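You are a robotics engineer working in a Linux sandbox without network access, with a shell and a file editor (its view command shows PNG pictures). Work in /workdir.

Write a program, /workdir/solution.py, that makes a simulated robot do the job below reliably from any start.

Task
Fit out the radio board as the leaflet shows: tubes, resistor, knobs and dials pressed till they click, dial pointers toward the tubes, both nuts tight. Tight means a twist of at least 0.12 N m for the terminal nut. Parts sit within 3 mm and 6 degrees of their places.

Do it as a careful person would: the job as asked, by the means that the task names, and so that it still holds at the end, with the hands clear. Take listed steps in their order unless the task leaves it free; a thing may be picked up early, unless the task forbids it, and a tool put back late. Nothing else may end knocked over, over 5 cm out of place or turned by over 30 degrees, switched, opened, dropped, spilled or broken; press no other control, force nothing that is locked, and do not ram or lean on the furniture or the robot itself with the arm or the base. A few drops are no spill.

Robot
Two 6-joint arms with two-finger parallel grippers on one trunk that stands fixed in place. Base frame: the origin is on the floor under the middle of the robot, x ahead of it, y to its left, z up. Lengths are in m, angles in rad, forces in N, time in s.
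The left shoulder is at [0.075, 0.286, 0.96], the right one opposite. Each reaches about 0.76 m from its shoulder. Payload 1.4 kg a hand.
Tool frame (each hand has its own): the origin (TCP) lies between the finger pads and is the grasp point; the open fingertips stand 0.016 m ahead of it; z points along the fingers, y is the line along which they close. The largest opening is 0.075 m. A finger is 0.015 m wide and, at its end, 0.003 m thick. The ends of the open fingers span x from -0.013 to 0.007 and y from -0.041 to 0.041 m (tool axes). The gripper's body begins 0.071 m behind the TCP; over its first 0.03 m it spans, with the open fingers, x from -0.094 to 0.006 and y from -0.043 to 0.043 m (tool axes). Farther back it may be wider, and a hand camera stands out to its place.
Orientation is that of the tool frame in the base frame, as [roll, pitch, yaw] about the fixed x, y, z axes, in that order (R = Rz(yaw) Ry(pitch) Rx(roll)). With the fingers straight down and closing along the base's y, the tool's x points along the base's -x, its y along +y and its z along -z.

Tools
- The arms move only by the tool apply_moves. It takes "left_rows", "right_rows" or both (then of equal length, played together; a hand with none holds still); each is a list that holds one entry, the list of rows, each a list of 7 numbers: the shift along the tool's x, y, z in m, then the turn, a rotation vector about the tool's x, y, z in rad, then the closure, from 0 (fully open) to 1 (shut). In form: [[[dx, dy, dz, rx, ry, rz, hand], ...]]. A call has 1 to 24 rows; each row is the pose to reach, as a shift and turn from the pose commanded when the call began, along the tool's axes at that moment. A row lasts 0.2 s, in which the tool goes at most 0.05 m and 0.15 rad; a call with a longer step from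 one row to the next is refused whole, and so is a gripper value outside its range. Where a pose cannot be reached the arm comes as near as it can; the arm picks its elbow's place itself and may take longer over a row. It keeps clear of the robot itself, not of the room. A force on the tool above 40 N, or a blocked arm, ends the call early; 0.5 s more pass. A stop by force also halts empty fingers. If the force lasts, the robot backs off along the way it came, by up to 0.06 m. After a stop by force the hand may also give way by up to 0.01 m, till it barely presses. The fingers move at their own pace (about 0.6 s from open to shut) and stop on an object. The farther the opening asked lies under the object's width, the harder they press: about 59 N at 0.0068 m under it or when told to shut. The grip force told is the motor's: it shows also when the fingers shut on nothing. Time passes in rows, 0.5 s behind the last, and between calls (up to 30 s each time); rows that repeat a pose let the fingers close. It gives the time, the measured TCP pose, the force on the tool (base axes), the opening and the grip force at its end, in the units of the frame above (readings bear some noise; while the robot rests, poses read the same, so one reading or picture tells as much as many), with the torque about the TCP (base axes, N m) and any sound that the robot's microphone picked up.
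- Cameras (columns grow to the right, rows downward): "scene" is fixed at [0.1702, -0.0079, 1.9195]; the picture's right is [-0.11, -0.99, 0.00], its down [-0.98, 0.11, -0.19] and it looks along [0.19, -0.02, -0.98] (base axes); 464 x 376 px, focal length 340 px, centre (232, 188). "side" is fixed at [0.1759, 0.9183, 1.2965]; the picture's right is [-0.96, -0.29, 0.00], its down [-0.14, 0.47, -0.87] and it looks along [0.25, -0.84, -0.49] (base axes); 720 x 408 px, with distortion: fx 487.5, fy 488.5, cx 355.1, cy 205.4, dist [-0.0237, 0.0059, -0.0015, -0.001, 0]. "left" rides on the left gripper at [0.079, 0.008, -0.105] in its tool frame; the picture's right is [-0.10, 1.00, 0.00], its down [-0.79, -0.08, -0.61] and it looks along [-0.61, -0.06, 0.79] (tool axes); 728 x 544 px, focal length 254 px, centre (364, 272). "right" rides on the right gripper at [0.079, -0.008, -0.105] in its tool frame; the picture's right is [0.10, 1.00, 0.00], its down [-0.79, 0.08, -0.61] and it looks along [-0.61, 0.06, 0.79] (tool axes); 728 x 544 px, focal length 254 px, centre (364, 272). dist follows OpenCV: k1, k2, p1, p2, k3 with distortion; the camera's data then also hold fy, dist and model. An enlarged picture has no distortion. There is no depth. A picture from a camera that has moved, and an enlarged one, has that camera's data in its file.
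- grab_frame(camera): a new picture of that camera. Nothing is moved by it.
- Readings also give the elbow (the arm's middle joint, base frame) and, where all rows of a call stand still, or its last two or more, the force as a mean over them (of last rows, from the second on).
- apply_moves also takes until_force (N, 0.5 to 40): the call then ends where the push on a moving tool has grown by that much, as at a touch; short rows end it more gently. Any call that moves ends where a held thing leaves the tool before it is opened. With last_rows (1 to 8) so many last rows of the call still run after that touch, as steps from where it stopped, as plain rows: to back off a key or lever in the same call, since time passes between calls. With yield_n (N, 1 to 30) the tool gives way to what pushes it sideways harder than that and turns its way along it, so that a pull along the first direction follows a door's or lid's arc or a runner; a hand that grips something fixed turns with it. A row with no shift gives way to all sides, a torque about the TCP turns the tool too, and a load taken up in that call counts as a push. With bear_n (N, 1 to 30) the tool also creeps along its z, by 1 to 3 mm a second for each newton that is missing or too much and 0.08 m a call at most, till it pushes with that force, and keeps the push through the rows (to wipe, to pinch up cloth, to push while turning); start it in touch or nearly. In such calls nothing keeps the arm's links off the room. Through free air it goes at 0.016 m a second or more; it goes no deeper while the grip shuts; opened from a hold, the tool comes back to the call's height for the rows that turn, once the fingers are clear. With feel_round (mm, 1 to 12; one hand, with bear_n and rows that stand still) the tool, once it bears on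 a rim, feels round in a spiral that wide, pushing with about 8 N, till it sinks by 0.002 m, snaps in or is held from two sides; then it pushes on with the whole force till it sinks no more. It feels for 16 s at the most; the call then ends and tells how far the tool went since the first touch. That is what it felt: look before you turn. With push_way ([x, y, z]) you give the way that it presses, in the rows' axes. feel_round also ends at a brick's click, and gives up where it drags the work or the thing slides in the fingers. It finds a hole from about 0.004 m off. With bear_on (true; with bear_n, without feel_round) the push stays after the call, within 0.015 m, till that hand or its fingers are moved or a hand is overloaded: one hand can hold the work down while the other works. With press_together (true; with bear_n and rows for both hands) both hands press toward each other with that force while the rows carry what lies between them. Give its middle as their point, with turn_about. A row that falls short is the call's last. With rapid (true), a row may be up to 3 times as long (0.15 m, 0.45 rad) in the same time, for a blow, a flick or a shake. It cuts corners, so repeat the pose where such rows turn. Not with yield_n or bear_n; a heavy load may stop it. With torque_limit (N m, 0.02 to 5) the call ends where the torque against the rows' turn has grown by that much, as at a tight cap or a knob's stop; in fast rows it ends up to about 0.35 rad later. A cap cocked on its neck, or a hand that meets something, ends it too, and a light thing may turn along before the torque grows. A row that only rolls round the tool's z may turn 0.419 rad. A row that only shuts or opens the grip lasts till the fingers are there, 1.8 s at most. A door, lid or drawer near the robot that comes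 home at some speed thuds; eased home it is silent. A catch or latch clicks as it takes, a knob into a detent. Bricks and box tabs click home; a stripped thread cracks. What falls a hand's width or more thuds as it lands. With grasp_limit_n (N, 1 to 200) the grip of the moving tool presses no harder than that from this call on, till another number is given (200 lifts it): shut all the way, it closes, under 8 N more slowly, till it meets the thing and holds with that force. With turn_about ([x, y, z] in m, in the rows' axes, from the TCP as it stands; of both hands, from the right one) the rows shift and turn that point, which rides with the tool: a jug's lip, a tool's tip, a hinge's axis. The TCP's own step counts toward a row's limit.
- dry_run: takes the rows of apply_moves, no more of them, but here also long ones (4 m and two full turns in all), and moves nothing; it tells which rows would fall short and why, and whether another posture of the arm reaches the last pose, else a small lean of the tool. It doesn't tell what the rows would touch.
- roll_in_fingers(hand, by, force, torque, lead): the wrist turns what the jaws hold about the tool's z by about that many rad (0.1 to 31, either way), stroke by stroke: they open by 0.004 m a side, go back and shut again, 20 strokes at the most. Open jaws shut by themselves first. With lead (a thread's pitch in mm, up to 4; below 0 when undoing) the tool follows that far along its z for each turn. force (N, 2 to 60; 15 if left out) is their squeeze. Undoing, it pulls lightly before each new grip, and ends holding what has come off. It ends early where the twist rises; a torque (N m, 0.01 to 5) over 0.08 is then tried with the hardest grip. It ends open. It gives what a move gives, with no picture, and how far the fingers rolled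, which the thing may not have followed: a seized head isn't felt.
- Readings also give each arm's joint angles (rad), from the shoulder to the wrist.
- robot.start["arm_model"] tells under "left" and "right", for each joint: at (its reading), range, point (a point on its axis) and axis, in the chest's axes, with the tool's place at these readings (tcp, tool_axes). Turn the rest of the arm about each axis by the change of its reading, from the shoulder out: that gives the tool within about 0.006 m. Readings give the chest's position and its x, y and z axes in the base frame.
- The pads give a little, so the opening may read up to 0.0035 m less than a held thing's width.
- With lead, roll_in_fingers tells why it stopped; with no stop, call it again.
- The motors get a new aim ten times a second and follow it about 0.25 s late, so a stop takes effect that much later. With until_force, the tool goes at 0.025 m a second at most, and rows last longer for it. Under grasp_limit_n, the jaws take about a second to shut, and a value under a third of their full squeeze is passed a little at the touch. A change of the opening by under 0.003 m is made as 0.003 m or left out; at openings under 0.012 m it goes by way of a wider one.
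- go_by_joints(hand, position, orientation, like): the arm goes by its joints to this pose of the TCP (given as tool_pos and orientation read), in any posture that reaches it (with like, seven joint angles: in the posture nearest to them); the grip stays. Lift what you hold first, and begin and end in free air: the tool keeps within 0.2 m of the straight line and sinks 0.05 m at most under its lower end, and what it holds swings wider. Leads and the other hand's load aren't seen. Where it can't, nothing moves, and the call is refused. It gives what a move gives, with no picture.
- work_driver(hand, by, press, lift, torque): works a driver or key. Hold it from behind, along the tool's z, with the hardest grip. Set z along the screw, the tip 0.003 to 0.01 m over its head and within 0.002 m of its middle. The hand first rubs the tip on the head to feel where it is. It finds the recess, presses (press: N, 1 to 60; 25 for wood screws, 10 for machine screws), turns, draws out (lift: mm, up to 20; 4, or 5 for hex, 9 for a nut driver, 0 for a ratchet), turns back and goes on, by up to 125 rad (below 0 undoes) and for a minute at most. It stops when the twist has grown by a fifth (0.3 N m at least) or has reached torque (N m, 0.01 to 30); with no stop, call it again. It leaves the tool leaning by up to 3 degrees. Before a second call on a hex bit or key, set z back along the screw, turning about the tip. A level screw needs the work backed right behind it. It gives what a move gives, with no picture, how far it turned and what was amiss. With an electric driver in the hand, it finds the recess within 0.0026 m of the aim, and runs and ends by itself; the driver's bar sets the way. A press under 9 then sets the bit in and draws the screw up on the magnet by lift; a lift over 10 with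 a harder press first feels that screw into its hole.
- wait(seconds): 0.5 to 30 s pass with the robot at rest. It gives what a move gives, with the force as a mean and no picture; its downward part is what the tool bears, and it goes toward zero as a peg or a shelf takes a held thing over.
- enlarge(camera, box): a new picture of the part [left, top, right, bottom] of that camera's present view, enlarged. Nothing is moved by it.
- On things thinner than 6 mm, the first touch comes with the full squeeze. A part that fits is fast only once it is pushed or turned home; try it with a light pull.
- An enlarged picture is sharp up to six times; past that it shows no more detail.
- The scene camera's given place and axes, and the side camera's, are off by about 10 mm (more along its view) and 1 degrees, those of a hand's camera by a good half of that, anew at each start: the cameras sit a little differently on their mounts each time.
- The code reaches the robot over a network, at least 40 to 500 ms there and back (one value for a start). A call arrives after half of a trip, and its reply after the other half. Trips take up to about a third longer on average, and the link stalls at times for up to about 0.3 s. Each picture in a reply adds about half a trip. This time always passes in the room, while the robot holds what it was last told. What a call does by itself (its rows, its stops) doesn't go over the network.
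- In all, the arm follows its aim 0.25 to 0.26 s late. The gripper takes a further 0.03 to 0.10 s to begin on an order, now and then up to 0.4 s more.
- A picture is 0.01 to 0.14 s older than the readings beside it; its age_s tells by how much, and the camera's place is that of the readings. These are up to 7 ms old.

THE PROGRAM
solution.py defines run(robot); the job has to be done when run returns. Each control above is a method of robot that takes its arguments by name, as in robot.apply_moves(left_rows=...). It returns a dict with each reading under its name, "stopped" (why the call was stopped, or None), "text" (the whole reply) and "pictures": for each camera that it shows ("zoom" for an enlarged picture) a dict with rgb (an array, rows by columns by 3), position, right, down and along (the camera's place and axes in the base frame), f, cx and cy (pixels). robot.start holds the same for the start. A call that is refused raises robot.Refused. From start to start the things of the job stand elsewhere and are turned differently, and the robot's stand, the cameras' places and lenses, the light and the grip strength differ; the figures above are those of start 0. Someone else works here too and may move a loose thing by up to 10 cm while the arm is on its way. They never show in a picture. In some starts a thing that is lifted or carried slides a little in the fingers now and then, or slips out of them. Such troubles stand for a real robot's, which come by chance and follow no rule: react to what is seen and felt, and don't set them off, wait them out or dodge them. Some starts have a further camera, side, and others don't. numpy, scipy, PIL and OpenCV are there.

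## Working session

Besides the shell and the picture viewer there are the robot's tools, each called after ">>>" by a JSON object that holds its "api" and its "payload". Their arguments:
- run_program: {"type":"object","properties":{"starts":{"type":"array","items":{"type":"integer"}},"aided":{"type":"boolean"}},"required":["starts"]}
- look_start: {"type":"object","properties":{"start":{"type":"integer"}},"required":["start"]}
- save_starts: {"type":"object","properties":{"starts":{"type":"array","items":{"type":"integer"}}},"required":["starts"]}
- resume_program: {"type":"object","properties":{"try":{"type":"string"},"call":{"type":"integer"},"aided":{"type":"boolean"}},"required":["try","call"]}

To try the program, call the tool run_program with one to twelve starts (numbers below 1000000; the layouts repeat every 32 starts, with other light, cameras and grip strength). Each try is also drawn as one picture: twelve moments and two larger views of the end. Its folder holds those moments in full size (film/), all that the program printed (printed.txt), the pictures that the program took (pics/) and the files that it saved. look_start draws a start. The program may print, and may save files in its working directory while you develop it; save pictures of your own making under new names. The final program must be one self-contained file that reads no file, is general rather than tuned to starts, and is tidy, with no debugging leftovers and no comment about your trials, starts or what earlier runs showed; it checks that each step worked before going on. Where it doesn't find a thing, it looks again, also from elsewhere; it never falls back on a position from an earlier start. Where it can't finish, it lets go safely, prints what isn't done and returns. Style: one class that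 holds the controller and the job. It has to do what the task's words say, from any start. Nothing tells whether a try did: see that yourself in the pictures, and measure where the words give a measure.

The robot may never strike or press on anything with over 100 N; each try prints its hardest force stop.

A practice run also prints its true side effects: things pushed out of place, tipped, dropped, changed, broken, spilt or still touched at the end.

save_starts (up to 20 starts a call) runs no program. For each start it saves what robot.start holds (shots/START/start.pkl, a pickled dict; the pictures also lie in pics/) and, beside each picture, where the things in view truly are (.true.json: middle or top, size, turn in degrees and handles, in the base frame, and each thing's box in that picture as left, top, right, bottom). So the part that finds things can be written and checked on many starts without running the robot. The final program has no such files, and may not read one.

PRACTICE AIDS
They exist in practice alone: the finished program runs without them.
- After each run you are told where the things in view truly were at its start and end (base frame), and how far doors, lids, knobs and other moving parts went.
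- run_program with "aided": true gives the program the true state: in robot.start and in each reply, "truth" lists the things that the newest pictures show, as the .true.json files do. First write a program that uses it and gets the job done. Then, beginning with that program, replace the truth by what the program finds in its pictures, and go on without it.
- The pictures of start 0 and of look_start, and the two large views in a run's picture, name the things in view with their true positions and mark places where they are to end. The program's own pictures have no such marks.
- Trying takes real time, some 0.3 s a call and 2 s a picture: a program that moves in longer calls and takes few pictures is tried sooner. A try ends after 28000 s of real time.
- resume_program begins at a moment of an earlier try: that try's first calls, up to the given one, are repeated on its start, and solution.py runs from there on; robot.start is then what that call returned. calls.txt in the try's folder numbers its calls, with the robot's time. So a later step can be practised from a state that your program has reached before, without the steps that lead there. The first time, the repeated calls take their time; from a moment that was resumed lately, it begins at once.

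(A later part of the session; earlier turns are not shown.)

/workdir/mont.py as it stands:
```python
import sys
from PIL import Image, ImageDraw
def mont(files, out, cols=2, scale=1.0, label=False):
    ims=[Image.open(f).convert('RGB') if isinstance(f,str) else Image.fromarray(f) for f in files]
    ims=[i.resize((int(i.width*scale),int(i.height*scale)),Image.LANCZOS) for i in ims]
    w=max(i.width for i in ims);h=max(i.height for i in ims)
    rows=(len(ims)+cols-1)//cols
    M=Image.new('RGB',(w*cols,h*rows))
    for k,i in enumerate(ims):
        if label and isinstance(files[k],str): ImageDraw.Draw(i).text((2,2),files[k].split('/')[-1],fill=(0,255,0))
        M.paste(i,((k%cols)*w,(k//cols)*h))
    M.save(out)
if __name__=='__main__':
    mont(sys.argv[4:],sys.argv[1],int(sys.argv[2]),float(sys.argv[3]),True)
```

```bash
cd /workdir && cat src/c_control.py src/d_plan.py
```

```text
class Failed(Exception):
    """A step did not work out."""


class Stopped(Failed):
    """The robot ended a move early."""


class RadioBuilder:
    """Controller of both arms and the job they do."""

    def __init__(self, robot):
        self.robot = robot
        self.reply = robot.start
        self.random = np.random.default_rng(0)
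        self.arms = {hand: SimpleNamespace(
            errors=NO_ERRORS, target=self.angles(hand), aim=None, sense=np.zeros(6), told_offsets=[],
            push=0.0, width=OPENING, held=None, grasp=None) for hand in SIDE}
        self.sounds = []
        self.sightings = []
        self.board_history = []
        self.parts = []
        self.surroundings = []

    # Kinematics

    @property
    def board(self):
        x, y, yaw = self.board_history[-1]
        return shift(x, y, TABLE + BOARD_TOP) @ turn(Z, yaw)

    def angles(self, hand):
        q, mirror = self.reply[hand + "_joint angles"], -SIDE[hand]
        return np.array([mirror * q[0], q[1], q[3], q[4], mirror * (q[5] - np.pi / 2), mirror * q[6]])

    def tool(self, hand, angles=None):
        return tool_pose(hand, self.angles(hand) if angles is None else angles, self.arms[hand].errors)

    def solve(self, hand, pose):
        """Motor angles that truly bring the tool to the pose; NaN where it is out of reach."""
        errors = self.arms[hand].errors
        angles = solve_chain(invert(foot_pose(hand, errors)) @ pose) - errors[:6]
        angles = angles - errors[6:12] * weight_torques(angles)
        return np.where(((angles > LOWEST) & (angles < HIGHEST)).all(-1)[..., None], angles, np.nan)

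    # Motion

    def reset_aim(self, hand):
        """Give the arm a known command again; rows are relative to it."""
        arm = self.arms[hand]
        pose = tool_pose(hand, arm.target, NO_ERRORS)
        self.reply = self.robot.go_by_joints(hand=hand, position=pose[:3, 3].tolist(),
                                             orientation=Rotation.from_matrix(pose[:3, :3]).as_euler("xyz").tolist())
        arm.aim, arm.sense, arm.push = arm.target, np.zeros(6), 0.0

    def send(self, hand, aims, **options):
        """Command these motor angles one after the other, in rows that the robot takes."""
        arm = self.arms[hand]
        if arm.aim is None:
            self.reset_aim(hand)
        rows = [arm.aim]
        for aim in aims:
            poses = chain(np.linspace(rows[-1], aim, 11))[-1]
            steps = 10 * to_step(invert(poses[:-1]) @ poses[1:])
            sweep = max(length(steps[:, :3]).max() / 0.048, length(steps[:, 3:]).max() / 0.145,
                        abs((aim - rows[-1]) / JOINT_STEP).max())
            share = np.linspace(0, 1, 2 + (sweep > 1) * int(1.35 * sweep))[1:, None]
            rows += list(rows[-1] + (aim - rows[-1]) * (share + share ** 2 * (3 - 2 * share) * 2) / 3)
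        for first in range(1, len(rows), 24):
            steps = to_step(invert(chain(arm.aim)[-1]) @ chain(np.array(rows[first:first + 24]))[-1])
            closure = np.full(len(steps), np.clip(1 - arm.width / OPENING, 0, 1))
            self.reply = self.robot.apply_moves(**{hand + "_rows": [np.c_[steps, closure].tolist()]}, **options)
            arm.aim = rows[first + len(steps) - 1]
            self.sounds.append(self.reply.get("heard"))
            if self.reply["stopped"]:
                arm.aim, arm.target, arm.push = None, self.angles(hand), 0.0
                raise Stopped(self.reply["stopped"])

    def play(self, hand, path, push=0.0, **options):
        """Follow motor angles, leading each joint by its friction; the torques of push build up on the way."""
        arm, aims = self.arms[hand], []
        if arm.aim is None:
            self.reset_aim(hand)
        for target, share in zip(path, np.linspace(0, 1, len(path) + 1)[1:]):
            arm.sense = np.clip(arm.sense + (target - arm.target) / (0.1 * DEG), -1, 1)
            arm.target = target
            aims.append(target + FRICTION_LAG * arm.sense + (arm.push + share * (push - arm.push)) / STIFFNESS)
        arm.push = push
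        self.send(hand, aims, **options)

    def ease_in(self, hand, pose, onward):
        """Creep up to a pose as if on the way onward, so that friction holds each joint back alike every time."""
        arm = self.arms[hand]
        angles, farther = self.line(hand, pose, pose)[-1], self.line(hand, pose, onward)[-1]
        arm.target, arm.sense, arm.push = angles, np.where(farther - angles > -0.03 * DEG, 1.0, -1.0), 0.0
        self.send(hand, [angles + arm.sense * (FRICTION_LAG - share * RUN_UP) for share in (1, 1, 0.6, 0.35, 0.18, 0.07, 0)])

    def line(self, hand, start, end, spacing=8 * MM):
        """Motor angles along a straight move of the tool."""
        step = to_step(invert(start) @ end)
        count = int(max(length(step[:3]) / spacing, length(step[3:]) / 0.1)) + 1
        path = self.solve(hand, start @ to_pose(np.linspace(0, 1, count + 1)[1:, None] * step))
        if np.isnan(path).any():
            raise Failed("the way leads out of reach")
        return path

    # Looking

    def camera(self, hand, angles=None):
        return self.tool(hand, angles) @ camera_mount(hand, self.arms[hand].errors)

    def look(self, hand, points=None, box=None):
        """A view from a hand's camera, enlarged to just hold the given points."""
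        arm, lens = self.arms[hand], self.robot.start["pictures"][hand]
        size = np.array(lens["rgb"].shape[1::-1])
        if points is not None:
            whole = SimpleNamespace(pose=self.camera(hand), focal=lens["f"], centre=np.array([lens["cx"], lens["cy"]]))
            pixels = np.clip(project(whole, points), 0, size)
            span = size * np.clip((np.ptp(pixels, axis=0) / size).max(), 1 / 6, 1)
            corner = np.clip((pixels.min(0) + pixels.max(0) - span) / 2, 0, size - span)
            box = np.r_[corner, corner + span]
        if box is None:
            picture = self.robot.grab_frame(camera=hand)["pictures"][hand]
        else:
            picture = self.robot.enlarge(camera=hand, box=np.round(box, 2).tolist())["pictures"]["zoom"]
        told = shift(*picture["position"])
        told[:3, :3] = Rotation.from_matrix(np.array([picture[key] for key in ("right", "down", "along")]).T).as_matrix()
        # The told camera pose gives steadier motor angles than their readings, but for an offset.
        told = told @ invert(MOUNT[hand])
        arm.told_offsets.append((told - tool_pose(hand, self.angles(hand), NO_ERRORS))[:3, 3])
        angles = solve_chain(invert(foot_pose(hand, NO_ERRORS)) @ shift(*-np.mean(arm.told_offsets[-20:], 0)) @ told)
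        angles = self.angles(hand) if np.isnan(angles).any() else angles
        view = SimpleNamespace(hand=hand, angles=angles, pose=self.camera(hand, angles), focal=picture["f"],
                               centre=np.array([picture["cx"], picture["cy"]]),
                               image=np.sqrt(picture["rgb"].astype(np.float32) / 255 + 0.01),
                               clear=np.zeros(picture["rgb"].shape[:2], np.uint8), smoothed={})
        view.clear[3:-3, 3:-3] = 255
        return view

    def hide_hand(self, view):
        for corners in finger_corners(self.reply[view.hand + "_width"]) + [BODY]:
            hide(view, carry(self.tool(view.hand, view.angles), corners))

    # Calibration

    def remember_board(self, view, fit):
        """Keep a sighting of the board, weighed by what its edges tell and by the joints' play."""
        nudged = self.camera(view.hand, view.angles + np.eye(6) * 0.08 * DEG)
        play = to_step(invert(fit.pose) @ view.pose @ invert(nudged) @ fit.pose)
        spread = (np.linalg.inv(fit.information + certainty(50, 50, 50, 20, 20, 20)) + play.T @ play
                  + np.linalg.inv(certainty(0.2, 0.2, 0.2, 0.04, 0.04, 0.04)))
        self.sightings.append((view.hand, view.angles, invert(fit.pose) @ view.pose,
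                               np.linalg.inv(np.linalg.cholesky(spread)), len(self.board_history) - 1))

    def calibrate(self):
        """Fit both arms' errors and the board's places to all sightings."""
        groups = {hand: [np.array(column) for column in zip(*[s[1:] for s in self.sightings if s[0] == hand])]
                  for hand in SIDE}

        def misfit(values):
            scaled, places = values[:48].reshape(2, 24), values[48:].reshape(-1, 3)
            boards = shift(places[:, 0], places[:, 1], TABLE + BOARD_TOP) @ turn(Z, places[:, 2])
            misses = [scaled.ravel()]
            for hand, errors in zip(SIDE, scaled * ARM_SPREAD):
                if groups[hand]:
                    angles, seen, weight, place = groups[hand]
                    cameras = tool_pose(hand, angles, errors) @ camera_mount(hand, errors)
                    misses.append((weight @ to_step(seen @ invert(cameras) @ boards[place])[..., None]).ravel())
            return np.concatenate(misses)

        guess = np.concatenate([arm.errors / ARM_SPREAD for arm in self.arms.values()] + self.board_history)
        values = least_squares(misfit, guess, loss="soft_l1", f_scale=2.5, x_scale="jac", ftol=1e-4).x
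        for arm, scaled in zip(self.arms.values(), values[:48].reshape(2, 24)):
            arm.errors = scaled * ARM_SPREAD
        self.board_history = list(values[48:].reshape(-1, 3))

    def sight_board(self, hand, points=None, box=None):
        """Look for the board and use what is seen for the calibration."""
        view = self.look(hand, points, box)
        self.hide_hand(view)
        fit = search_board(view, ([self.board] if self.board_history else []) + spot_board(view)[:3])
        if fit:
            self.board_history = self.board_history or [np.r_[fit.pose[:2, 3], heading_of(fit.pose)]]
            self.remember_board(view, fit)
            self.calibrate()
        return fit

    def calibration_poses(self, hand, count):
        """Very different postures, high over the table, that all see the board."""
        draw, many = self.random.uniform, 4000
        x, y = self.board[0, 3] + draw(-0.2, 0.08, many), self.board[1, 3] + draw(-0.25, 0.25, many)
        tools = shift(x, y, draw(0.9, 0.99, many)) @ pointing(
            outward(hand, x, y) + draw(-1.2, 1.2, many), draw(-0.1, 0.9, many), draw(-1.8, 1.8, many))
        angles = self.solve(hand, tools)
        marks = carry(invert(tools @ MOUNT[hand]) @ self.board, np.array([(u, v, 10) for _, u, v in FIXTURES]) * MM)
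        across, down = abs(marks[..., 0] / marks[..., 2]), marks[..., 1] / marks[..., 2]
        seen = (across < 1.3) & (down > -1) & (down < np.minimum(0.35, 2 * across - 0.2)) & (length(marks) < 0.33)
        high = carry(tools, hand_balls(0)[:, :3])[..., 2].min(1) > 0.875
        angles = angles[((seen & (marks[..., 2] > 0)).mean(1) > 0.7) & high & (x > 0.27) & (x < 0.55)
                        & (abs(y) < 0.26) & (angles[:, 2] > 0.6) & ~np.isnan(angles).any(1)]
        chosen = [self.arms[hand].target]
        for limit in [1.0] + [np.inf] * (count - 1):
            novelty = length((angles[:, None] - np.array(chosen)) * (2, 1.5, 1, 1, 1, 0.7)).min(1)
            chosen.append(angles[np.argmax(novelty * (novelty < limit))])
        return chosen[1:]

    def calibrate_arm(self, hand):
        side = SIDE[hand]
        for x, y, heading in ((0.36, 0.08, -0.2), (0.3, 0.0, -0.3), (0.38, 0.14, -0.6), (0.3, 0.16, 0.0)):
            self.play(hand, [self.solve(hand, shift(x, y * side, 0.98) @ pointing(heading * side, 0.12))])
            if self.sight_board(hand, box=(80, 0, 648, 424)):
                break
        else:
            raise Failed("the board is not to be seen")
        for angles in self.calibration_poses(hand, 6):
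            self.play(hand, [angles])
            self.sight_board(hand, carry(self.board, np.array(grid((-0.17, 0.17), (-0.09, 0.09), (0,))).T))

    # Keeping clear

    def obstacles(self, hand, without=None):
        """Everything that this arm must not touch."""
        other = "left" if hand == "right" else "right"
        blocks = self.surroundings + [place_block(self.board, item) for item in BOARD_BLOCKS if self.board_history]
        for part in self.parts:
            if part is not without and part.pose is not None:
                blocks += [place_block(part.pose, item) for item in part.kind.blocks]
        centres, radii = self.balls(other, self.angles(other), self.arms[other].width)
        return blocks + [block(shift(*centre), 0, 0, -0.05, 0.05, 0.075) for centre in centres[[0, 52, 58, 59, 63]]]

    def balls(self, hand, angles, width, load=None):
        """Centres and radii of balls that cover the arm from the forearm on, and what it carries."""
        errors = self.arms[hand].errors
        frames = chain(angles + errors[:6] + errors[6:12] * weight_torques(angles))
        foot = foot_pose(hand, errors)
        groups = [(frames[-1], hand_balls(width))] + [(frames[k], balls) for k, balls in LINK_BALLS.items()]
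        groups += [] if load is None else [(frames[-1], load)]
        return (np.concatenate([carry(foot @ frame, balls[:, :3]) for frame, balls in groups], -2),
                np.concatenate([balls[:, 3] for _, balls in groups]))

    def clearances(self, hand, angles, obstacles, width, load=None):
        centres, radii = self.balls(hand, angles, width, load)
        return distance_to(obstacles, centres) - radii

    def load(self, hand):
        """Balls that cover the held part, in the tool frame."""
        arm = self.arms[hand]
        if arm.held is None:
            return None
        balls = arm.held.kind.balls
        return np.c_[carry(invert(arm.grasp), balls[:, :3]), balls[:, 3]]

    def travel(self, hand, goal):
        """Move to these motor angles by the shortest way found that keeps clear of everything."""
        arm = self.arms[hand]
        start, obstacles = arm.target, self.obstacles(hand)
        ends = self.clearances(hand, np.array([start, goal]), obstacles, arm.width, self.load(hand))
        share = np.linspace(0, 1, 17)[1:, None]

        def is_clear(ways):
            corners = np.concatenate([np.broadcast_to(start, ways[:, :1].shape), ways], 1)
            angles = (corners[:, :-1, None] + share * np.diff(corners, axis=1)[:, :, None]).reshape(len(ways), -1, 6)
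            gaps = self.clearances(hand, angles, obstacles, arm.width, self.load(hand))
            away = abs(angles[:, :, None] - np.array([start, goal])).max(-1)[..., None]
            needed = np.minimum((ends - 2 * MM + 0.03 * away).min(2), 22 * MM)
            return (gaps > needed).all((1, 2))

        if is_clear(goal[None, None])[0]:
            return self.play(hand, [goal])
        for spread in (0.02, 0.05, 0.1, 0.2):
            noise = self.random.normal(size=(2, 300, 6)) * spread * (1, 1, 1, 3, 3, 3)
            vias = [self.solve(hand, shift(z=self.random.uniform(0, 0.08 + spread, 300)) @ self.tool(hand, end)
                               @ to_pose(shake)) for end, shake in zip((start, goal), noise)]
            vias = [via[~np.isnan(via).any(1)] for via in vias]
            count = min(len(via) for via in vias)
            ways = np.stack([vias[0][:count], vias[1][:count], np.tile(goal, (count, 1))], 1)
            ways = ways[np.argsort(length(ways[:, 0] - start) + length(np.diff(ways, axis=1)).sum(1))]
            for first in range(0, count, 25):
                clear = ways[first:first + 25][is_clear(ways[first:first + 25])]
                if len(clear):
                    return self.play(hand, clear[0])
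        raise Failed("no free way")

    def vantage(self, hand, point, cost, distance=(0.12, 0.3)):
        """Motor angles from which the camera sees the point well; cost rates the way from point to camera."""
        draw, count = self.random.uniform, 6000
        tools = pointing(outward(hand, *point[:2]) + draw(-1.6, 1.6, count), draw(-0.3, 1.1, count),
                         1.5 * draw(-1, 1, count) ** 3)
        ray = unit(np.c_[draw(-0.5, 0.5, count), draw(-0.75, -0.1, count), np.ones(count)])
        seen = carry(MOUNT[hand], ray * draw(*distance, count)[:, None])
        tools[:, :3, 3] = point - (tools[:, :3, :3] @ seen[..., None])[..., 0]
        angles, eyes = self.solve(hand, tools), (tools @ MOUNT[hand])[:, :3, 3]
        costs = cost(eyes - point) + 0.1 * length(angles - self.arms[hand].target)
        order = np.argsort(costs)[:min(1200, np.isfinite(costs).sum())]
        obstacles = self.obstacles(hand)
        for first in range(0, len(order), 200):
            batch = order[first:first + 200]
            sight = point + (eyes[batch] - point)[:, None] * np.linspace(0.3, 1, 8)[:, None]
            free = ((self.clearances(hand, angles[batch], obstacles, self.arms[hand].width).min(1) > 15 * MM)
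                    & (distance_to(obstacles, sight).min(1) > 5 * MM))
            if free.any():
                return angles[batch[free][0]]
        return None

    # Choosing grasps

    def rate_poses(self, hand, tools, obstacles, width, load=None):
        """Cost of having the tool at these poses: small where there is room and the joints are free."""
        angles, costs = self.solve(hand, tools), np.full(len(tools), np.inf)
        reached = ~np.isnan(angles).any(1)
        if reached.any():
            centres, radii = self.balls(hand, angles[reached], width, load)
            needed = 0.4 * MM + 0.05 * length(centres - tools[reached, None, :3, 3])
            spare = (distance_to(obstacles, centres) - radii - needed) / (2 * MM + needed)
            slack = np.minimum(angles - LOWEST, HIGHEST - angles)[reached]
            crowding = np.sqrt((np.exp(-2 * np.maximum(spare, 0))).sum(1))
            costs[reached] = np.where(spare.min(1) > 0, crowding + np.exp(-slack / 0.12).sum(1), np.inf)
        return costs

    def rate_grasps(self, hand, part, poses, grasps, headroom):
        """Cost of taking the part from these poses or leaving it there, with so much room above them."""
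        tools = poses @ grasps
        costs = np.where(tools[:, 2, 2] < -0.3, 0.0, np.inf)
        others = self.obstacles(hand, without=part)
        stages = ((tools, jaws(part.kind, GAP), 1.0), (tools @ shift(z=-BACK_OFF), jaws(part.kind, GAP), 0.2),
                  (tools @ shift(z=-BACK_OFF / 2), jaws(part.kind, GAP), 0.2),
                  (shift(z=headroom) @ tools, jaws(part.kind, 0), 0.2))
        for stage, width, weight in stages:
            alive = np.isfinite(costs)
            costs[alive] += weight * self.rate_poses(hand, stage[alive], others, width)
        return costs

    def holds(self, hand, part, pose, headroom):
        """Grasps that this hand can take on the part at the pose, with their costs."""
        values, found = self.random.random((30000, 5)), []
        for _ in range(3):
            grasps, contact = to_grasps(part.kind, values)
            wanted = min(13 * MM, 0.9 * np.ptp(part.kind.grip[1:]))
            costs = np.where(contact > 0.3 * wanted, 2.5 * np.maximum(1 - contact / wanted, 0), np.inf)
            alive = np.flatnonzero(np.isfinite(costs) & ((pose @ grasps)[:, 2, 2] < -0.3))
            alive = alive[~np.isnan(self.solve(hand, pose @ grasps[alive])).any(1)][:2500]
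            balls = hand_balls(jaws(part.kind, GAP))
            own = distance_to([place_block(shift(z=2), item) for item in part.kind.blocks],
                              carry(shift(z=2) @ grasps[alive], balls[:, :3])) - balls[:, 3]
            alive = alive[own.min(1) > 1.5 * MM]
            costs = costs[alive] + self.rate_grasps(hand, part, pose, grasps[alive], headroom)
            good = np.isfinite(costs)
            found.append((grasps[alive][good], costs[good]))
            if good.sum() > 500 or not good.any():
                break
            values = self.random.choice(values[alive][good], 6000) + self.random.normal(size=(6000, 5)) * (
                0.15, 0.02, 0.015, 0.15, 0.15)
            values = np.where(np.arange(5) == 1, values % 1, np.clip(values, 0, 1))
        return tuple(np.concatenate(column) for column in zip(*found))

    def best_at(self, hand, part, holds, poses, headroom, count, extra=None):
        """For each pose, the best of these holds there: its cost in all, the grasp and the part's turn."""
        grasps, costs = holds
        if not len(costs):
            return np.full(len(poses), np.inf), poses, poses
        odds = np.exp(-(costs - costs.min()) / 1.5)
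        chosen = self.random.choice(len(costs), len(poses) * count, p=odds / odds.sum())
        spins, period = self.random.uniform(0, 2 * np.pi, len(chosen)), part.kind.period
        spun = np.repeat(poses, count, 0) @ turn(Z, period * np.round(spins / period) if period else spins)
        totals = costs[chosen] + self.rate_grasps(hand, part, spun, grasps[chosen], headroom)
        totals += extra(spun @ grasps[chosen]) if extra else 0
        best = totals.reshape(-1, count).argmin(1) + count * np.arange(len(poses))
        return totals[best], grasps[chosen][best], spun[best]
```

```bash
cd /workdir && cat src/e_handle.py src/f_nut.py dev/x10.py dev/env0.py dev/tap.py dev/sv.py mk.sh
```

```text
    # Handling

    def grip(self, hand, width, **options):
        arm = self.arms[hand]
        arm.width = width
        self.play(hand, [arm.target], arm.push, **options)
        return self.reply[hand + "_width"]

    def aimed(self, hand):
        return self.tool(hand, self.arms[hand].target)

    def glide(self, hand, pose, spacing=8 * MM, **options):
        """Move the tool straight to a pose."""
        self.play(hand, self.line(hand, self.aimed(hand), pose, spacing), **options)

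    def bear(self, hand, point, force, steps=4, **options):
        """Push straight down at a point with a force, by aiming as far off as the soft joints give."""
        arm = self.arms[hand]
        foot = (invert(foot_pose(hand, arm.errors)) @ np.r_[point, 1])[:3]
        self.play(hand, [arm.target] * steps, joint_torques(chain(arm.target), foot, (0, 0, -force)), **options)

    def see_part(self, hand, part):
        """Find the part closely where it is thought to be."""
        view = self.look(hand, corners_of(part.kind, part.pose, 8 * MM))
        prior = resting(part.kind, part.pose, 5, 2.5, 0.5 if part.pose[2, 2] > 0.7 else 1.5, 8)
        fit = fit_part([view], part.kind, part.pose, prior, (7, 4, 2, 1, 0.6), WOOD)
        print(' see', S(invert(part.pose) @ fit.pose), round(fit.share, 2))
        return view, fit

    def pick(self, hand, part, grasp):
        arm = self.arms[hand]
        self.grip(hand, jaws(part.kind, GAP))
        self.travel(hand, self.solve(hand, part.pose @ grasp @ shift(z=-BACK_OFF)))
        for back in (BACK_OFF / 3, 0, 0, 0):
            view, fit = self.see_part(hand, part)
            part.pose = settle_spin(part.kind, fit.pose, part.pose)
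            tool, goal = self.tool(hand, view.angles), part.pose @ grasp @ shift(z=-back)
            miss = (invert(tool) @ goal)[:3, 3]
            print('  miss', miss * 1e3)
            if length(miss * (1, 0.6, 1)) < 1.5 * MM:
                break
            self.glide(hand, shift(*(goal - tool)[:3, 3] * 0.7) @ self.aimed(hand) if length(miss) < 6 * MM else goal)
        width = self.grip(hand, 0)
        arm.held, arm.grasp, part.pose = part, centred(invert(part.pose) @ self.tool(hand)), None
        self.glide(hand, shift(z=0.03) @ self.aimed(hand))
        return width

    def see_held(self, hand, around=None):
        """Measure how the part sits in the fingers, in a view that also shows the surroundings of a point."""
        arm = self.arms[hand]
        points = corners_of(arm.held.kind, self.tool(hand) @ invert(arm.grasp), 5 * MM)
        if around is not None:
            points = np.vstack([points, around + np.array(grid((-0.05, 0.05), (-0.05, 0.05), (0,))).T])
        view = self.look(hand, points)
        tool = self.tool(hand, view.angles)
        prior = reframe(certainty(2, 1.5, 2, 0.7, 1.5, 0.7), invert(arm.grasp))
        fit = fit_part([view], arm.held.kind, tool @ invert(arm.grasp), prior, (4, 2, 1, 0.6))
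        pose = fit.pose
        if arm.held.kind.period:
            pose, lead = find_spin([view], arm.held.kind, fit.pose)
            print('  spin', S(invert(fit.pose) @ pose)[5], lead)
            pose = pose if lead > 2 else fit.pose
        grasp = invert(settle_spin(arm.held.kind, pose, tool @ invert(arm.grasp))) @ tool
        print(' held', S(arm.grasp @ invert(grasp)), round(fit.share, 2))
        arm.grasp = grasp
        return view

    def fit_board(self, view):
        """The board's pose as it shows in a view, whatever may hide some of it."""
        arm = self.arms[view.hand]
        self.hide_hand(view)
        for part in self.parts:
            pose = self.tool(view.hand, view.angles) @ invert(arm.grasp) if part is arm.held else part.pose
            if pose is not None:
                for item in part.kind.blocks:
                    hide(view, block_points(place_block(pose, item)))
        return fit_edges([view], board_edges, self.board, certainty(3, 3, 2, 0.4, 0.4, 0.5), (6, 3, 1.5, 0.8, 0.5))

    def measure(self, hand, seat):
        """Where the held part is, in the board's frame."""
        view = self.see_held(hand, (self.board @ seat)[:3, 3])
        fit = self.fit_board(view)
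        print('  board', S(invert(self.board) @ fit.pose), round(fit.share, 2), round(fit.count))
        return invert(fit.pose) @ self.tool(hand, view.angles) @ invert(self.arms[hand].grasp)

    def align(self, hand, seat, play):
        """Bring the held part by sight to a pose on the board."""
        arm, goal = self.arms[hand], self.aimed(hand)
        for gain in (1, 0.7, 0.5, 0.5, 0.5, 0.5, 0.5):
            self.ease_in(hand, goal, shift(z=-HOVER) @ goal)
            seen = self.measure(hand, seat)
            miss = to_step(invert(seen) @ settle_spin(arm.held.kind, seat, seen))
            print(' align', (seen - seat)[:3, 3] * 1e3, miss[3:] / DEG)
            if (length((seen - seat)[:3, 3] * (1, 1, 0.3)) < play and length(miss[3:] * (1, 1, 0.5)) < 1.5 * DEG):
                break
            goal = goal @ invert(arm.grasp) @ to_pose(gain * miss) @ arm.grasp
        return seen

    def probe(self, hand, seat, drop, force=4):
        """Let the held part down and lean on it lightly; gives where it then is."""
        self.glide(hand, shift(z=-drop) @ self.aimed(hand), 2 * MM)
        self.bear(hand, self.foot(hand), force)
        seen = self.measure(hand, seat)
        print(' probe', (seen - seat)[:3, 3] * 1e3, self.reply[hand + '_wrist_force'], self.sounds[-2:])
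        return seen

    def foot(self, hand):
        """The middle of the held part, were the tool right at its aim."""
        arm = self.arms[hand]
        return (self.aimed(hand) @ invert(arm.grasp) @ (0, 0, arm.held.kind.height / 2, 1))[:3]

    # Tightening

    def plan_strokes(self, part, bottom):
        """The hand, and its grasps in clockwise order, that give the longest free stroke round a nut."""
        count, best = 48, (0, None, None)
        for hand in SIDE:
            obstacles = self.obstacles(hand, without=part)
            for lean in np.arange(-0.6, 1.1, 0.1):
                grasps = (shift(z=part.kind.grip[1:].mean()) @ pointing(-np.arange(count) * 2 * np.pi / count, lean)
                          @ shift(2.5 * MM, 0, -8.5 * MM))
                free = np.isfinite(self.rate_poses(hand, bottom @ grasps, obstacles, jaws(part.kind, 4 * MM))
                                   + self.rate_poses(hand, part.pose @ grasps, obstacles, jaws(part.kind, 4 * MM)))
                runs = np.array([np.roll(free, -k) for k in range(count // 2)]).cumprod(0).sum(0)
                merit = (runs.max() - 1) * (1 - 0.3 * abs(lean))
                if merit > best[0]:
                    best = merit, hand, np.roll(grasps, -runs.argmax(), 0)[:runs.max()]
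        if best[1] is None:
            raise Failed("no room to turn the nut")
        return best[1:]

    def see_nut(self, hand, part, bottom):
        """How high the nut is above its seat, and the seat as this hand sees it."""
        around = bottom[:3, 3] + np.array(grid((-0.06, 0.06), (-0.06, 0.06), (0,))).T
        view = self.look(hand, np.vstack([around, corners_of(part.kind, part.pose, 5 * MM)]))
        fit = fit_part([view], part.kind, part.pose, certainty(3, 3, 3, 1, 1, 1), (6, 3, 1.5, 1, 0.6))
        seat = self.fit_board(view).pose @ invert(self.board) @ bottom
        information = fit.information + certainty(0.5, 0.5, 50, 1, 1, 1)
        seen = to_step(invert(seat) @ settle_spin(part.kind, fit.pose, seat))
        height = np.linalg.solve(information, fit.information @ seen)[2]
        print('  nut', seen / np.repeat([MM, DEG], 3), round(height * 1e3, 2), round(fit.share, 2))
        return height, seat, view
def run(robot):
    tap, b = harness(robot); t0 = time.time()
    def clock(s): print('@', s, tap.n, b.reply['time_s'], round(time.time() - t0))
    try:
        pl = PLACES[12]; nut = b.parts[14]; clock('start')
        bottom = b.board @ shift(z=-THREAD) @ pl.seat
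        h, G = b.plan_strokes(nut, bottom); arm = b.arms[h]; G = G[1:-1]
        W = jaws(nut.kind, 4 * MM); mid = len(G) // 2
        b.grip(h, W); b.travel(h, b.solve(h, nut.pose @ G[mid] @ shift(z=-BACK_OFF))); b.glide(h, nut.pose @ G[mid] @ shift(z=-.012))
        height, seat, v = b.see_nut(h, nut, bottom); height = THREAD; b.glide(h, seat @ shift(z=height) @ G[mid]); way = G[:mid][::-1]
        span = (len(G) - 1) / 48
        for k in range(18):
            b.play(h, b.solve(h, seat @ shift(z=height) @ way)); way = G[::-1]
            if k % 3 == 0:
                hh, _, v = b.see_nut(h, nut, bottom); print('   in tool', (invert(b.tool(h, v.angles)) @ _ @ shift(z=hh + .0085))[:3, 3] * 1e3)
            b.grip(h, .0192); f0 = b.reply[h + '_wrist_force']; q0 = b.reply[h + '_ft_torque']
            b.play(h, list(b.solve(h, seat @ shift(z=height - PITCH * np.linspace(0, span, len(G))) @ G)) + [b.solve(h, seat @ shift(z=height - PITCH * span) @ G[-1])] * 2)
            height = max(height - PITCH * span, 0); nut.pose = bottom @ shift(z=height)
            print(k, round((k + 1) * span, 1), f0, '->', b.reply[h + '_ft_torque'], b.reply[h + '_wrist_force'], b.reply[h + '_width'], b.reply[h + '_gripper_force'], b.reply.get('heard'), (arm.aim - b.angles(h))[5:] / DEG)
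            b.grip(h, W)
        clock('run down')
        b.play(h, b.solve(h, seat @ way)); b.see_nut(h, nut, bottom); checkpoint(tap, b, 'seated'); b.grip(h, 0)
        for j in range(1, 25):
            b.play(h, [b.solve(h, seat @ turn(Z, -j * 1. * DEG) @ G[0])] * 3); print(j, b.reply[h + '_ft_torque'], (arm.aim - b.angles(h))[5:] / DEG, round(S(b.tool(h) @ invert(seat @ G[0]))[5], 2), b.reply[h + '_width'], b.reply.get('heard'))
        b.grip(h, W); b.glide(h, b.aimed(h) @ shift(z=-.02)); b.see_nut(h, nut, bottom); clock('end')
    finally: finish(tap, b)
def lie(x, y, deg, h=45, z=18, tilt=86):
    return shift(x, y, TABLE + z * MM) @ turn(Z, deg * DEG) @ turn(Y, tilt * DEG) @ shift(z=-h * MM)
def env0(b):
    b.parts = []
    def add(k, T): b.parts.append(SimpleNamespace(kind=KINDS[k], pose=T, fitted=False))
    for x, y, d in ((.594, .052, 85), (.3, .214, 163), (.46, .475, -58), (.262, .037, 160)): add('silvered tube', lie(x, y, d))
    add('amber tube', lie(.666, .358, -83))
    for k, x, y, yaw in (('green coil', .608, -.25, -116), ('red coil', .596, -.031, 5), ('blue coil', .399, -.43, -20), ('can', .334, .409, 0), ('can', .39, .277, 0), ('dial', .605, -.143, 125), ('dial', .413, -.508, 104),
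                    ('knob', .67, -.329, 0), ('knob', .29, -.475, 0), ('nut', .725, -.327, 0), ('nut', .66, -.52, 0)):
        add(k, shift(x, y, TABLE) @ turn(Z, yaw * DEG))
    add('resistor', lie(.464, -.313, -12, 22, 5, 90))
    b.surroundings = [block(shift(.66, -.02, TABLE) @ turn(Y, 30 * DEG) @ shift(.01), .012, .215, 0, .3), block(shift(.5, -1.1), 1, .5, 0, 2),
                      block(shift(-.1, 0), .26, .5, 0, .885), block(shift(.508, .288), .065, .1, TABLE, TABLE + .014), block(shift(.55, -.383), .028, .095, TABLE, TABLE + .01)]
def describe(T):
    z = T[:3, 2]; return 'lean %.0f toward %.0f, cam side %.0f, closing tilt %.0f' % (np.arccos(-z[2]) / DEG, np.arctan2(z[1], z[0]) / DEG, np.arcsin(-T[2, 0]) / DEG, np.arcsin(T[2, 1]) / DEG)
SEATS = {'tube': shift(-.14, .064, .004), 'coil': shift(0, 0, .003), 'can': shift(-.105), 'dial': shift(.05, -.062, .003), 'knob': shift(.113, -.07, .003), 'nut': shift(-.168, -.066, .0075), 'resistor': shift(.1597, -.0358, .0125) @ turn(Y, np.pi / 2) @ shift(z=-.022)}
def other(h): return 'left' if h == 'right' else 'right'
def peek(tap, b, h, p, el=12, size=.03, az=None, dist=(.15, .4), tag='peek', back=True):
    def cost(e):
        c = 3 * abs(np.arcsin(unit(e)[:, 2]) - el * DEG) + 2 * length(e)
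        return c if az is None else c + 1.5 * (1 - np.cos(np.arctan2(e[:, 1], e[:, 0]) - az * DEG))
    a = b.vantage(h, p, cost, dist)
    if a is None: print('no vantage', tag); return
    b.travel(h, a); return snap(tap, b, h, p, size, tag)
def snap(tap, b, h, p, size=.03, tag='snap'):
    old, tap.tag = tap.tag, tag; v = b.look(h, p + np.array(grid(*[(-size, size)] * 3)).T * .7); tap.tag = old; return v
def extra_text(r):
    return [l for l in r['text'].split('\n') if not l.startswith(('time_s', 'left_', 'right_', 'chest')) and 'allow a turn' not in l]
def lean_near(t, w=3): return lambda T: w * abs(np.arcsin(-T[:, 2, 0]) - t * DEG)
def take(tap, b, h, k, pl, extra=None):
    p = b.parts[k]; H = b.holds(h, p, p.pose, .03); c, g, s = b.best_at(h, p, H, (b.board @ pl.seat)[None], pl.headroom, 5000, extra)
    print('==', p.kind.name, c, describe(p.pose @ g[0]), '|', describe(s[0] @ g[0]), '| part in tool', invert(g[0])[:3, 3] * 1e3)
    assert np.isfinite(c[0])
    print('width', b.pick(h, p, g[0]), b.reply[h + '_gripper_force']); b.see_held(h)
    return invert(b.board) @ s[0]
def hover(tap, b, h, pl, seat):
    g = b.arms[h].grasp
    b.travel(h, b.solve(h, b.board @ shift(z=pl.headroom) @ seat @ g))
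    if pl.headroom > pl.entry + .02: b.align(h, shift(z=pl.headroom) @ seat, .002)
    b.glide(h, shift(z=pl.entry + HOVER - pl.headroom) @ b.aimed(h))
def insert(tap, b, h, pl, seat, offs=((0, 0),) * 4):
    for o in offs:
        O = shift(o[0] * MM, o[1] * MM)
        seen = b.align(h, O @ shift(z=pl.entry + HOVER) @ seat, pl.play); top = b.aimed(h)
        seen = b.probe(h, seat, (seen - seat)[2, 3] - pl.entry + .002)
        if (seen - seat)[2, 3] < pl.entry * .55: 
            b.glide(h, shift(z=.002 - pl.entry) @ b.aimed(h), push=b.arms[h].push); return True
        b.bear(h, b.foot(h), 0, 2); b.glide(h, top)
def ladder(tap, b, h, seat, Fs):
    for F in Fs:
        b.bear(h, b.foot(h), F, 3); heard = b.reply.get('heard'); f = b.reply[h + '_wrist_force']; seen = b.measure(h, seat); print(' F', F, heard, f, (seen - seat)[:3, 3] * 1e3)
        if heard: break
    b.bear(h, b.foot(h), 0)
def leave(tap, b, h, pose):
    arm = b.arms[h]; p = arm.held; b.grip(h, jaws(p.kind, GAP)); arm.held = None; p.pose = pose
    b.glide(h, b.aimed(h) @ shift(z=-BACK_OFF))


import pickle, time, os, sys, base64, zlib, traceback
np.set_printoptions(precision=2, suppress=True, linewidth=200)
def S(T): return to_step(T) / np.repeat([MM, DEG], 3)
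class Tap:
    def __init__(s, robot):
        s._r = robot; s.start = robot.start; s.Refused = robot.Refused; s.n = 0; s.log = []; s.truth = robot.start.get('truth'); s.views = []; s.tag = ''
    def __getattr__(s, name):
        def call(**kw):
            s.n += 1
            r = getattr(s._r, name)(**kw)
            s.log.append(dict(n=s.n, name=name, kw=kw, tag=s.tag, reply={k: v for k, v in r.items() if k != 'pictures'},
                              pics={k: {a: b for a, b in p.items() if a != 'rgb'} for k, p in (r.get('pictures') or {}).items()}))
            if r.get('truth'): s.truth = r['truth']
            return r
        return call
def harness(robot):
    tap = Tap(robot); b = RadioBuilder.__new__(RadioBuilder)
    if CHECKPOINT:
        st = pickle.loads(zlib.decompress(base64.b64decode(CHECKPOINT)))
        tap.n = st.pop('n'); tap.start = dict(tap.start, pictures=st.pop('lens'))
        for p in tap.start['pictures'].values(): p['rgb'] = np.zeros(p.pop('shape'), np.uint8)
        b.__init__(tap); b.__dict__.update(st)
        for p in b.parts: p.kind = KINDS[p.kind]
        for a in b.arms.values(): a.__dict__.setdefault('push', 0.)
    else: b.__init__(tap)
    look = b.look
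    def logged(hand, *a, **kw):
        v = look(hand, *a, **kw)
        tap.views.append(dict(n=tap.n, tag=tap.tag, hand=hand, angles=v.angles, pose=v.pose, errors=b.arms[hand].errors, width=b.reply[hand + '_width'], target=b.arms[hand].target, grasp=b.arms[hand].grasp)); return v
    b.look = logged
    return tap, b
def state(tap, b):
    st = {k: v for k, v in b.__dict__.items() if k != 'robot' and not callable(v)}
    st['reply'] = {k: v for k, v in st['reply'].items() if k not in ('pictures', 'truth', 'arm_model')}
    st['n'] = tap.n; st['lens'] = {k: dict({a: c for a, c in p.items() if a != 'rgb'}, shape=p['rgb'].shape) for k, p in tap.start['pictures'].items()}
    kinds = [p.kind for p in b.parts]
    for p in b.parts: p.kind = p.kind.name
    data = pickle.dumps(st)
    for p, k in zip(b.parts, kinds): p.kind = k
    return data
def checkpoint(tap, b, name=''):
    open(f'ck_{tap.n}.pkl', 'wb').write(state(tap, b))
    if name: print('checkpoint', name, tap.n)
def finish(tap, b):
    pickle.dump(dict(log=tap.log, views=tap.views, arms={h: SimpleNamespace(errors=a.errors) for h, a in b.arms.items()}, board=b.board_history, sightings=b.sightings), open('log.pkl', 'wb'))
exec(open('/workdir/dev/lib.py').read())
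from truth import things
def survey(i):
    D=load(f'01[23]_start{i}'); V=[]
    for r in D['views']:
        e=D['by'][r['n']]; p=list(e['pics'].values())[0]; h=r['hand']; er=D['arms'][h].errors
        T=tool_pose(h,r['angles'],er); im=rgb(e['file'])
        v=SimpleNamespace(smoothed={},hand=h,angles=r['angles'],tag=r['tag'],pose=T@camera_mount(h,er),focal=p['f'],centre=np.array([p['cx'],p['cy']]),image=np.sqrt(im.astype(np.float32)/255+.01),clear=np.zeros(im.shape[:2],np.uint8),rgb=im,file=e['file'])
        v.clear[3:-3,3:-3]=255
        for c in finger_corners(0)+[BODY]: hide(v,carry(T,c))
        V.append(v)
    x,y,yaw=D['board'][-1]
    return D,V,shift(x,y,TABLE+BOARD_TOP)@turn(Z,yaw)
def ray(v,u): return v.pose[:3,3], unit(v.pose[:3,:3]@np.r_[(np.array(u)+.5-v.centre)/v.focal,1])
def tri(*rs):
    A=sum(np.eye(3)-np.outer(d,d) for o,d in rs); return np.linalg.solve(A,sum((np.eye(3)-np.outer(d,d))@o for o,d in rs))
def hit(v,u,z=TABLE):
    o,d=ray(v,u); return o+d*(z-o[2])/d[2]
def rawview(f,h):
    c=json.load(open(f.replace('.png','.json'))); im=rgb(f)
    given=np.eye(4);given[:3,:3]=Rotation.from_matrix(np.array([c['right'],c['down'],c['along']]).T).as_matrix();given[:3,3]=c['position']
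    v=SimpleNamespace(smoothed={},image=np.sqrt(im.astype(np.float32)/255+.01),rgb=im,focal=c['f'],centre=np.array([c['cx'],c['cy']]),pose=given,clear=np.zeros(im.shape[:2],np.uint8))
    v.clear[3:-3,3:-3]=255
    for P in finger_corners(0)+[BODY]: hide(v,carry(given@invert(MOUNT[h]),P))
    return v
def draw(v,E,pose,im=None,col=(0,255,0),r=6):
    if im is None: im=v.rgb.copy()
    for u in project(v,carry(pose,E[:,:3])): cv2.circle(im,tuple((u*8).clip(-1e5,1e5).astype(int).tolist()),r,col,-1,cv2.LINE_AA,3)
    return im
def eye(v,pose): return (invert(pose)@v.pose[:,3])[:3]
def logview(D,r):
    if isinstance(r,int): r=[v for v in D['views'] if v['n']==r][0]
    e=D['by'][r['n']]; p=list(e['pics'].values())[0]; im=rgb(e['file']); T=tool_pose(r['hand'],r['angles'],r['errors'])
    v=SimpleNamespace(smoothed={},hand=r['hand'],angles=r['angles'],tag=r['tag'],n=r['n'],tool=T,grasp=r.get('grasp'),pose=r['pose'].copy(),focal=p['f'],centre=np.array([p['cx'],p['cy']]),image=np.sqrt(im.astype(np.float32)/255+.01),clear=np.zeros(im.shape[:2],np.uint8),rgb=im,file=e['file'])
    v.clear[3:-3,3:-3]=255
    for c in finger_corners(r['width'])+[BODY]: hide(v,carry(T,c))
    return v
def rectify(v,pose,rmax,z0,z1,ppm=None,gamma=.6,side=None):
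    e=eye(v,pose); s=unit(np.r_[-e[1],e[0],0]) if side is None else np.array(side,float); ppm=ppm or 520/max(2*rmax,z1-z0)
    r,z=np.meshgrid(np.arange(-rmax,rmax,1/ppm),np.arange(z1,z0,-1/ppm))
    P=(r[...,None]*s+z[...,None]*np.array([0,0,1]))*MM
    im=((sample(v.rgb,project(v,P@pose[:3,:3].T+pose[:3,3]))/255.)**gamma*255).astype(np.uint8); g=im.copy()
    st=5 if ppm>8 else 10
    for a in range(-100,100,st):
        x=int((a+rmax)*ppm); y=int((z1-a)*ppm); cv2.line(g,(x,0),(x,999),(0,255,255)); cv2.line(g,(0,y),(999,y),(0,255,255))
        cv2.putText(im,str(a),(x+1,10),0,.35,(255,255,255)); cv2.putText(im,str(a),(1,y-1),0,.35,(255,255,255))
    return (im*.8+g*.2).astype(np.uint8)
#!/bin/bash
# mk.sh NAME [checkpoint.pkl]
cd /workdir; cat src/[a-y]_*.py dev/tap.py > solution.py
python - "$2" >> solution.py <<'P'
import sys,base64,zlib
print('CHECKPOINT =',repr(base64.b64encode(zlib.compress(open(sys.argv[1],'rb').read())).decode() if sys.argv[1] else ''))
P
cat dev/env0.py "dev/$1.py" >> solution.py; python -m py_compile solution.py
```

```bash
cd /workdir && cat dev/lib.py dev/refine.py; ls; ls dev tmp | head -150; ls runs; cat truth.py 2>/dev/null | head -60; ls shots
```

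```text
import sys,glob,pickle,time,json,os
sys.path[:0]=['/workdir']
_src=''.join(open(_f).read() for _f in sorted(glob.glob('/workdir/src/[a-y]_*.py')))
_p=f'/workdir/tmp/all_{os.getpid()%7}.py'; open(_p,'w').write(_src)
exec(compile(_src,_p,'exec'))
exec(open('/workdir/dev/tap.py').read())
from mont import mont
def load(run):
    d=sorted(glob.glob(f'/workdir/runs/{run}'))[-1];D=pickle.load(open(d+'/log.pkl','rb'))
    F=sorted((f for f in glob.glob(d+'/pics/*.png') if not f.split('/')[-1].startswith('000')),key=lambda f:int(f.split('/')[-1].split('_')[0]))
    P=[e for e in D['log'] if e['pics']]
    assert len(F)>=len(P),(len(F),len(P))
    for e,f in zip(P,F[len(F)-len(P):]): e['file']=f
    D['by']={e['n']:e for e in D['log']};D['dir']=d;return D
def rgb(f): return cv2.cvtColor(cv2.imread(f),cv2.COLOR_BGR2RGB)
exec(open('/workdir/dev/sv.py').read())
import copy
def found_points(v,E,pose,reach):
    mid=project(v,carry(pose,E[:,:3])); ok=sample(v.clear,mid[None])[0]==255
    F=find_edges(v,E,pose,reach*MM); k=(F[:,10:]*np.exp(-.5*(F[:,7:10]/reach/MM*1.5)**2)).argmax(1); i=np.arange(len(F))
    return E[ok],np.c_[F[:,:6],F[i,7+k],F[i,10+k]]
def bundle(solid,items,reaches=(1.5,1,.7,.5,.4,.3),backdrop=SHINY,fixed=(),sig=1.,pose_sig=(5,5,5,5,5,.01)):
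    """items: list of [views, pose]; refines nodes and poses jointly"""
    solid=copy.deepcopy(solid); N0=solid.nodes.copy(); n=N0.size; poses=[p for _,p in items]
    for reach in reaches:
        N=solid.nodes; A=[];b=[];w=[]
        for j,(views,_) in enumerate(items):
          for v in views:
            E,F=found_points(v,solid_edges(solid,eye(v,poses[j]),np.array(backdrop),.7*MM),poses[j],reach)
            for e,f in zip(E,F):
                rz=np.array([np.hypot(*e[:2]),e[2]]); d=N[1:]-N[:-1]; t=np.clip(((rz-N[:-1])*d).sum(1)/((d*d).sum(1)+1e-15),0,1); k=length(N[:-1]+t[:,None]*d-rz).argmin()
                g=np.array([f[:2]@unit(e[:2]),f[2]]); row=np.zeros(N.shape); row[k]=g*(1-t[k]); row[k+1]=g*t[k]
                pr=np.zeros(6*len(items)); pr[6*j:6*j+6]=f[:6]
                A.append(np.r_[row.ravel(),pr]); b.append(f[6]); w.append(f[7])
        A,b,w=map(np.array,(A,b,w)); x=np.zeros(A.shape[1])
        s=np.full(N0.shape,sig*MM); s[N0[:,0]==0,0]=1e-8
        for k,c in fixed: s[k,c]=1e-8
        Pn=np.r_[1/s.ravel()**2,np.tile(np.diag(certainty(*pose_sig)),len(items))]; m=np.r_[(N-N0).ravel(),np.zeros(6*len(items))]
        for sh in (.8,.5,.4,.3,.3):
            W=w/(1+((b-A@x)/max(sh*reach*MM,.12*MM))**2)**2/(.4*MM)**2; H=A.T@(A*W[:,None]); x=np.linalg.solve(H+np.diag(Pn),A.T@(W*b)-Pn*m)
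        solid.nodes=N+x[:n].reshape(-1,2); poses=[p@to_pose(x[n+6*j:n+6*j+6]) for j,p in enumerate(poses)]
    sd=np.sqrt(np.diag(np.linalg.inv(H+np.diag(Pn))))[:n].reshape(-1,2)
    print(np.c_[N0/MM,solid.nodes/MM,sd/MM], 'inl',(w*(abs(b-A@x)<.15*MM)).mean())
    return solid,poses
def crop(v,E,pose,size=640,gamma=.6,pad=25):
    u=project(v,carry(pose,E[:,:3])); c=(u.min(0)+u.max(0))/2; s=np.ptp(u,axis=0).max()+2*pad; k=size/s
    M=np.array([[k,0,size/2-k*c[0]],[0,k,size/2-k*c[1]]]); im=cv2.warpAffine(((v.rgb/255.)**gamma*255).astype('uint8'),M,(size,size),flags=cv2.INTER_CUBIC)
    for p in u@M[:,:2].T+M[:,2]: cv2.circle(im,tuple((p*8).astype(int).tolist()),7,(255,0,255),-1,cv2.LINE_AA,3)
    return im
def next_grasp(D,n):
    return [r for r in D['views'] if r['n']>n and r['hand']==[q for q in D['views'] if q['n']==n][0]['hand']][0]['grasp']
def held_crop(D,n,K,size=480,pad=40):
    v=logview(D,n); P=v.tool@invert(next_grasp(D,n)); return crop(v,part_edges(K,eye(v,P),np.array(SHINY)),P,size,pad=pad)
def board_of(D):
    x,y,yaw=D['board'][-1]; return shift(x,y,TABLE+BOARD_TOP)@turn(Z,yaw)
def seated(run,ns,seat,K,others=()):
    D=load(run); B=board_of(D); out=[]
    for n in ns:
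        v=logview(D,n)
        for k,s in [(K,seat)]+list(others):
            for it in k.blocks: hide(v,block_points(place_block(B@s,it)))
        f=fit_edges([v],board_edges,B,certainty(3,3,2,.4,.4,.5),(6,3,1.5,.8,.5)); v.clear[3:-3,3:-3]=255
        P=f.pose@seat; g=fit_part([v],K,P,certainty(3,3,3,1,1,2),(3,1.5,1,.6))
        print(run,n,'board',round(f.share,2),round(f.count),'free fit',S(invert(P)@g.pose),round(g.share,2),'eye',unit(eye(v,P)))
        out.append([[v],P])
    return out
__pycache__
dev
mk.sh
mont.py
pics
runs
shots
solution.py
src
start0
tmp
truth.py
dev:
b1.py
b2.py
b3.py
b4.py
b5.py
b6.py
b7.py
c1.py
c2.py
e1.py
e2.py
e3.py
e4.py
e5.py
env0.py
exp.py
kin.py
lib.py
mk.sh
refine.py
sv.py
tap.py
trk.py
x1.py
x10.py
x2.py
x3.py
x4.py
x5.py
x6.py
x7.py
x8.py
x9.py

tmp:
a.png
all_0.py
all_1.py
all_2.py
all_3.py
all_4.py
all_5.py
all_6.py
b.png
bp.pkl
m.png
m1.png
m2.png
q.py
src_v1
002_start0
004_start0
005_start0
006_start0
006_start6
006_start7
007_start0
008_start0
009_start0
010_start0
011_start0
012_start0
012_start1
012_start2
012_start3
012_start4
012_start5
012_start6
012_start7
012_start8
012_start9
013_start10
013_start11
013_start12
013_start13
013_start14
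013_start15
013_start16
013_start17
013_start18
013_start19
014_start0
015_start0
016_start0
017_start0
018_start0
019_start0
020_start0
021_start0
022_start0
023_start0
024_start0
import json,glob
def things(i):
    T=[]
    for f in glob.glob(f'/workdir/shots/{i}/pics/*.true.json'):
        for t in json.load(open(f))['things']:
            if not any(u['name']==t['name'] and u['centre']==t['centre'] for u in T): T.append(t)
    return T
0
1
10
11
12
13
14
15
16
17
18
19
2
3
4
5
6
7
8
9
```

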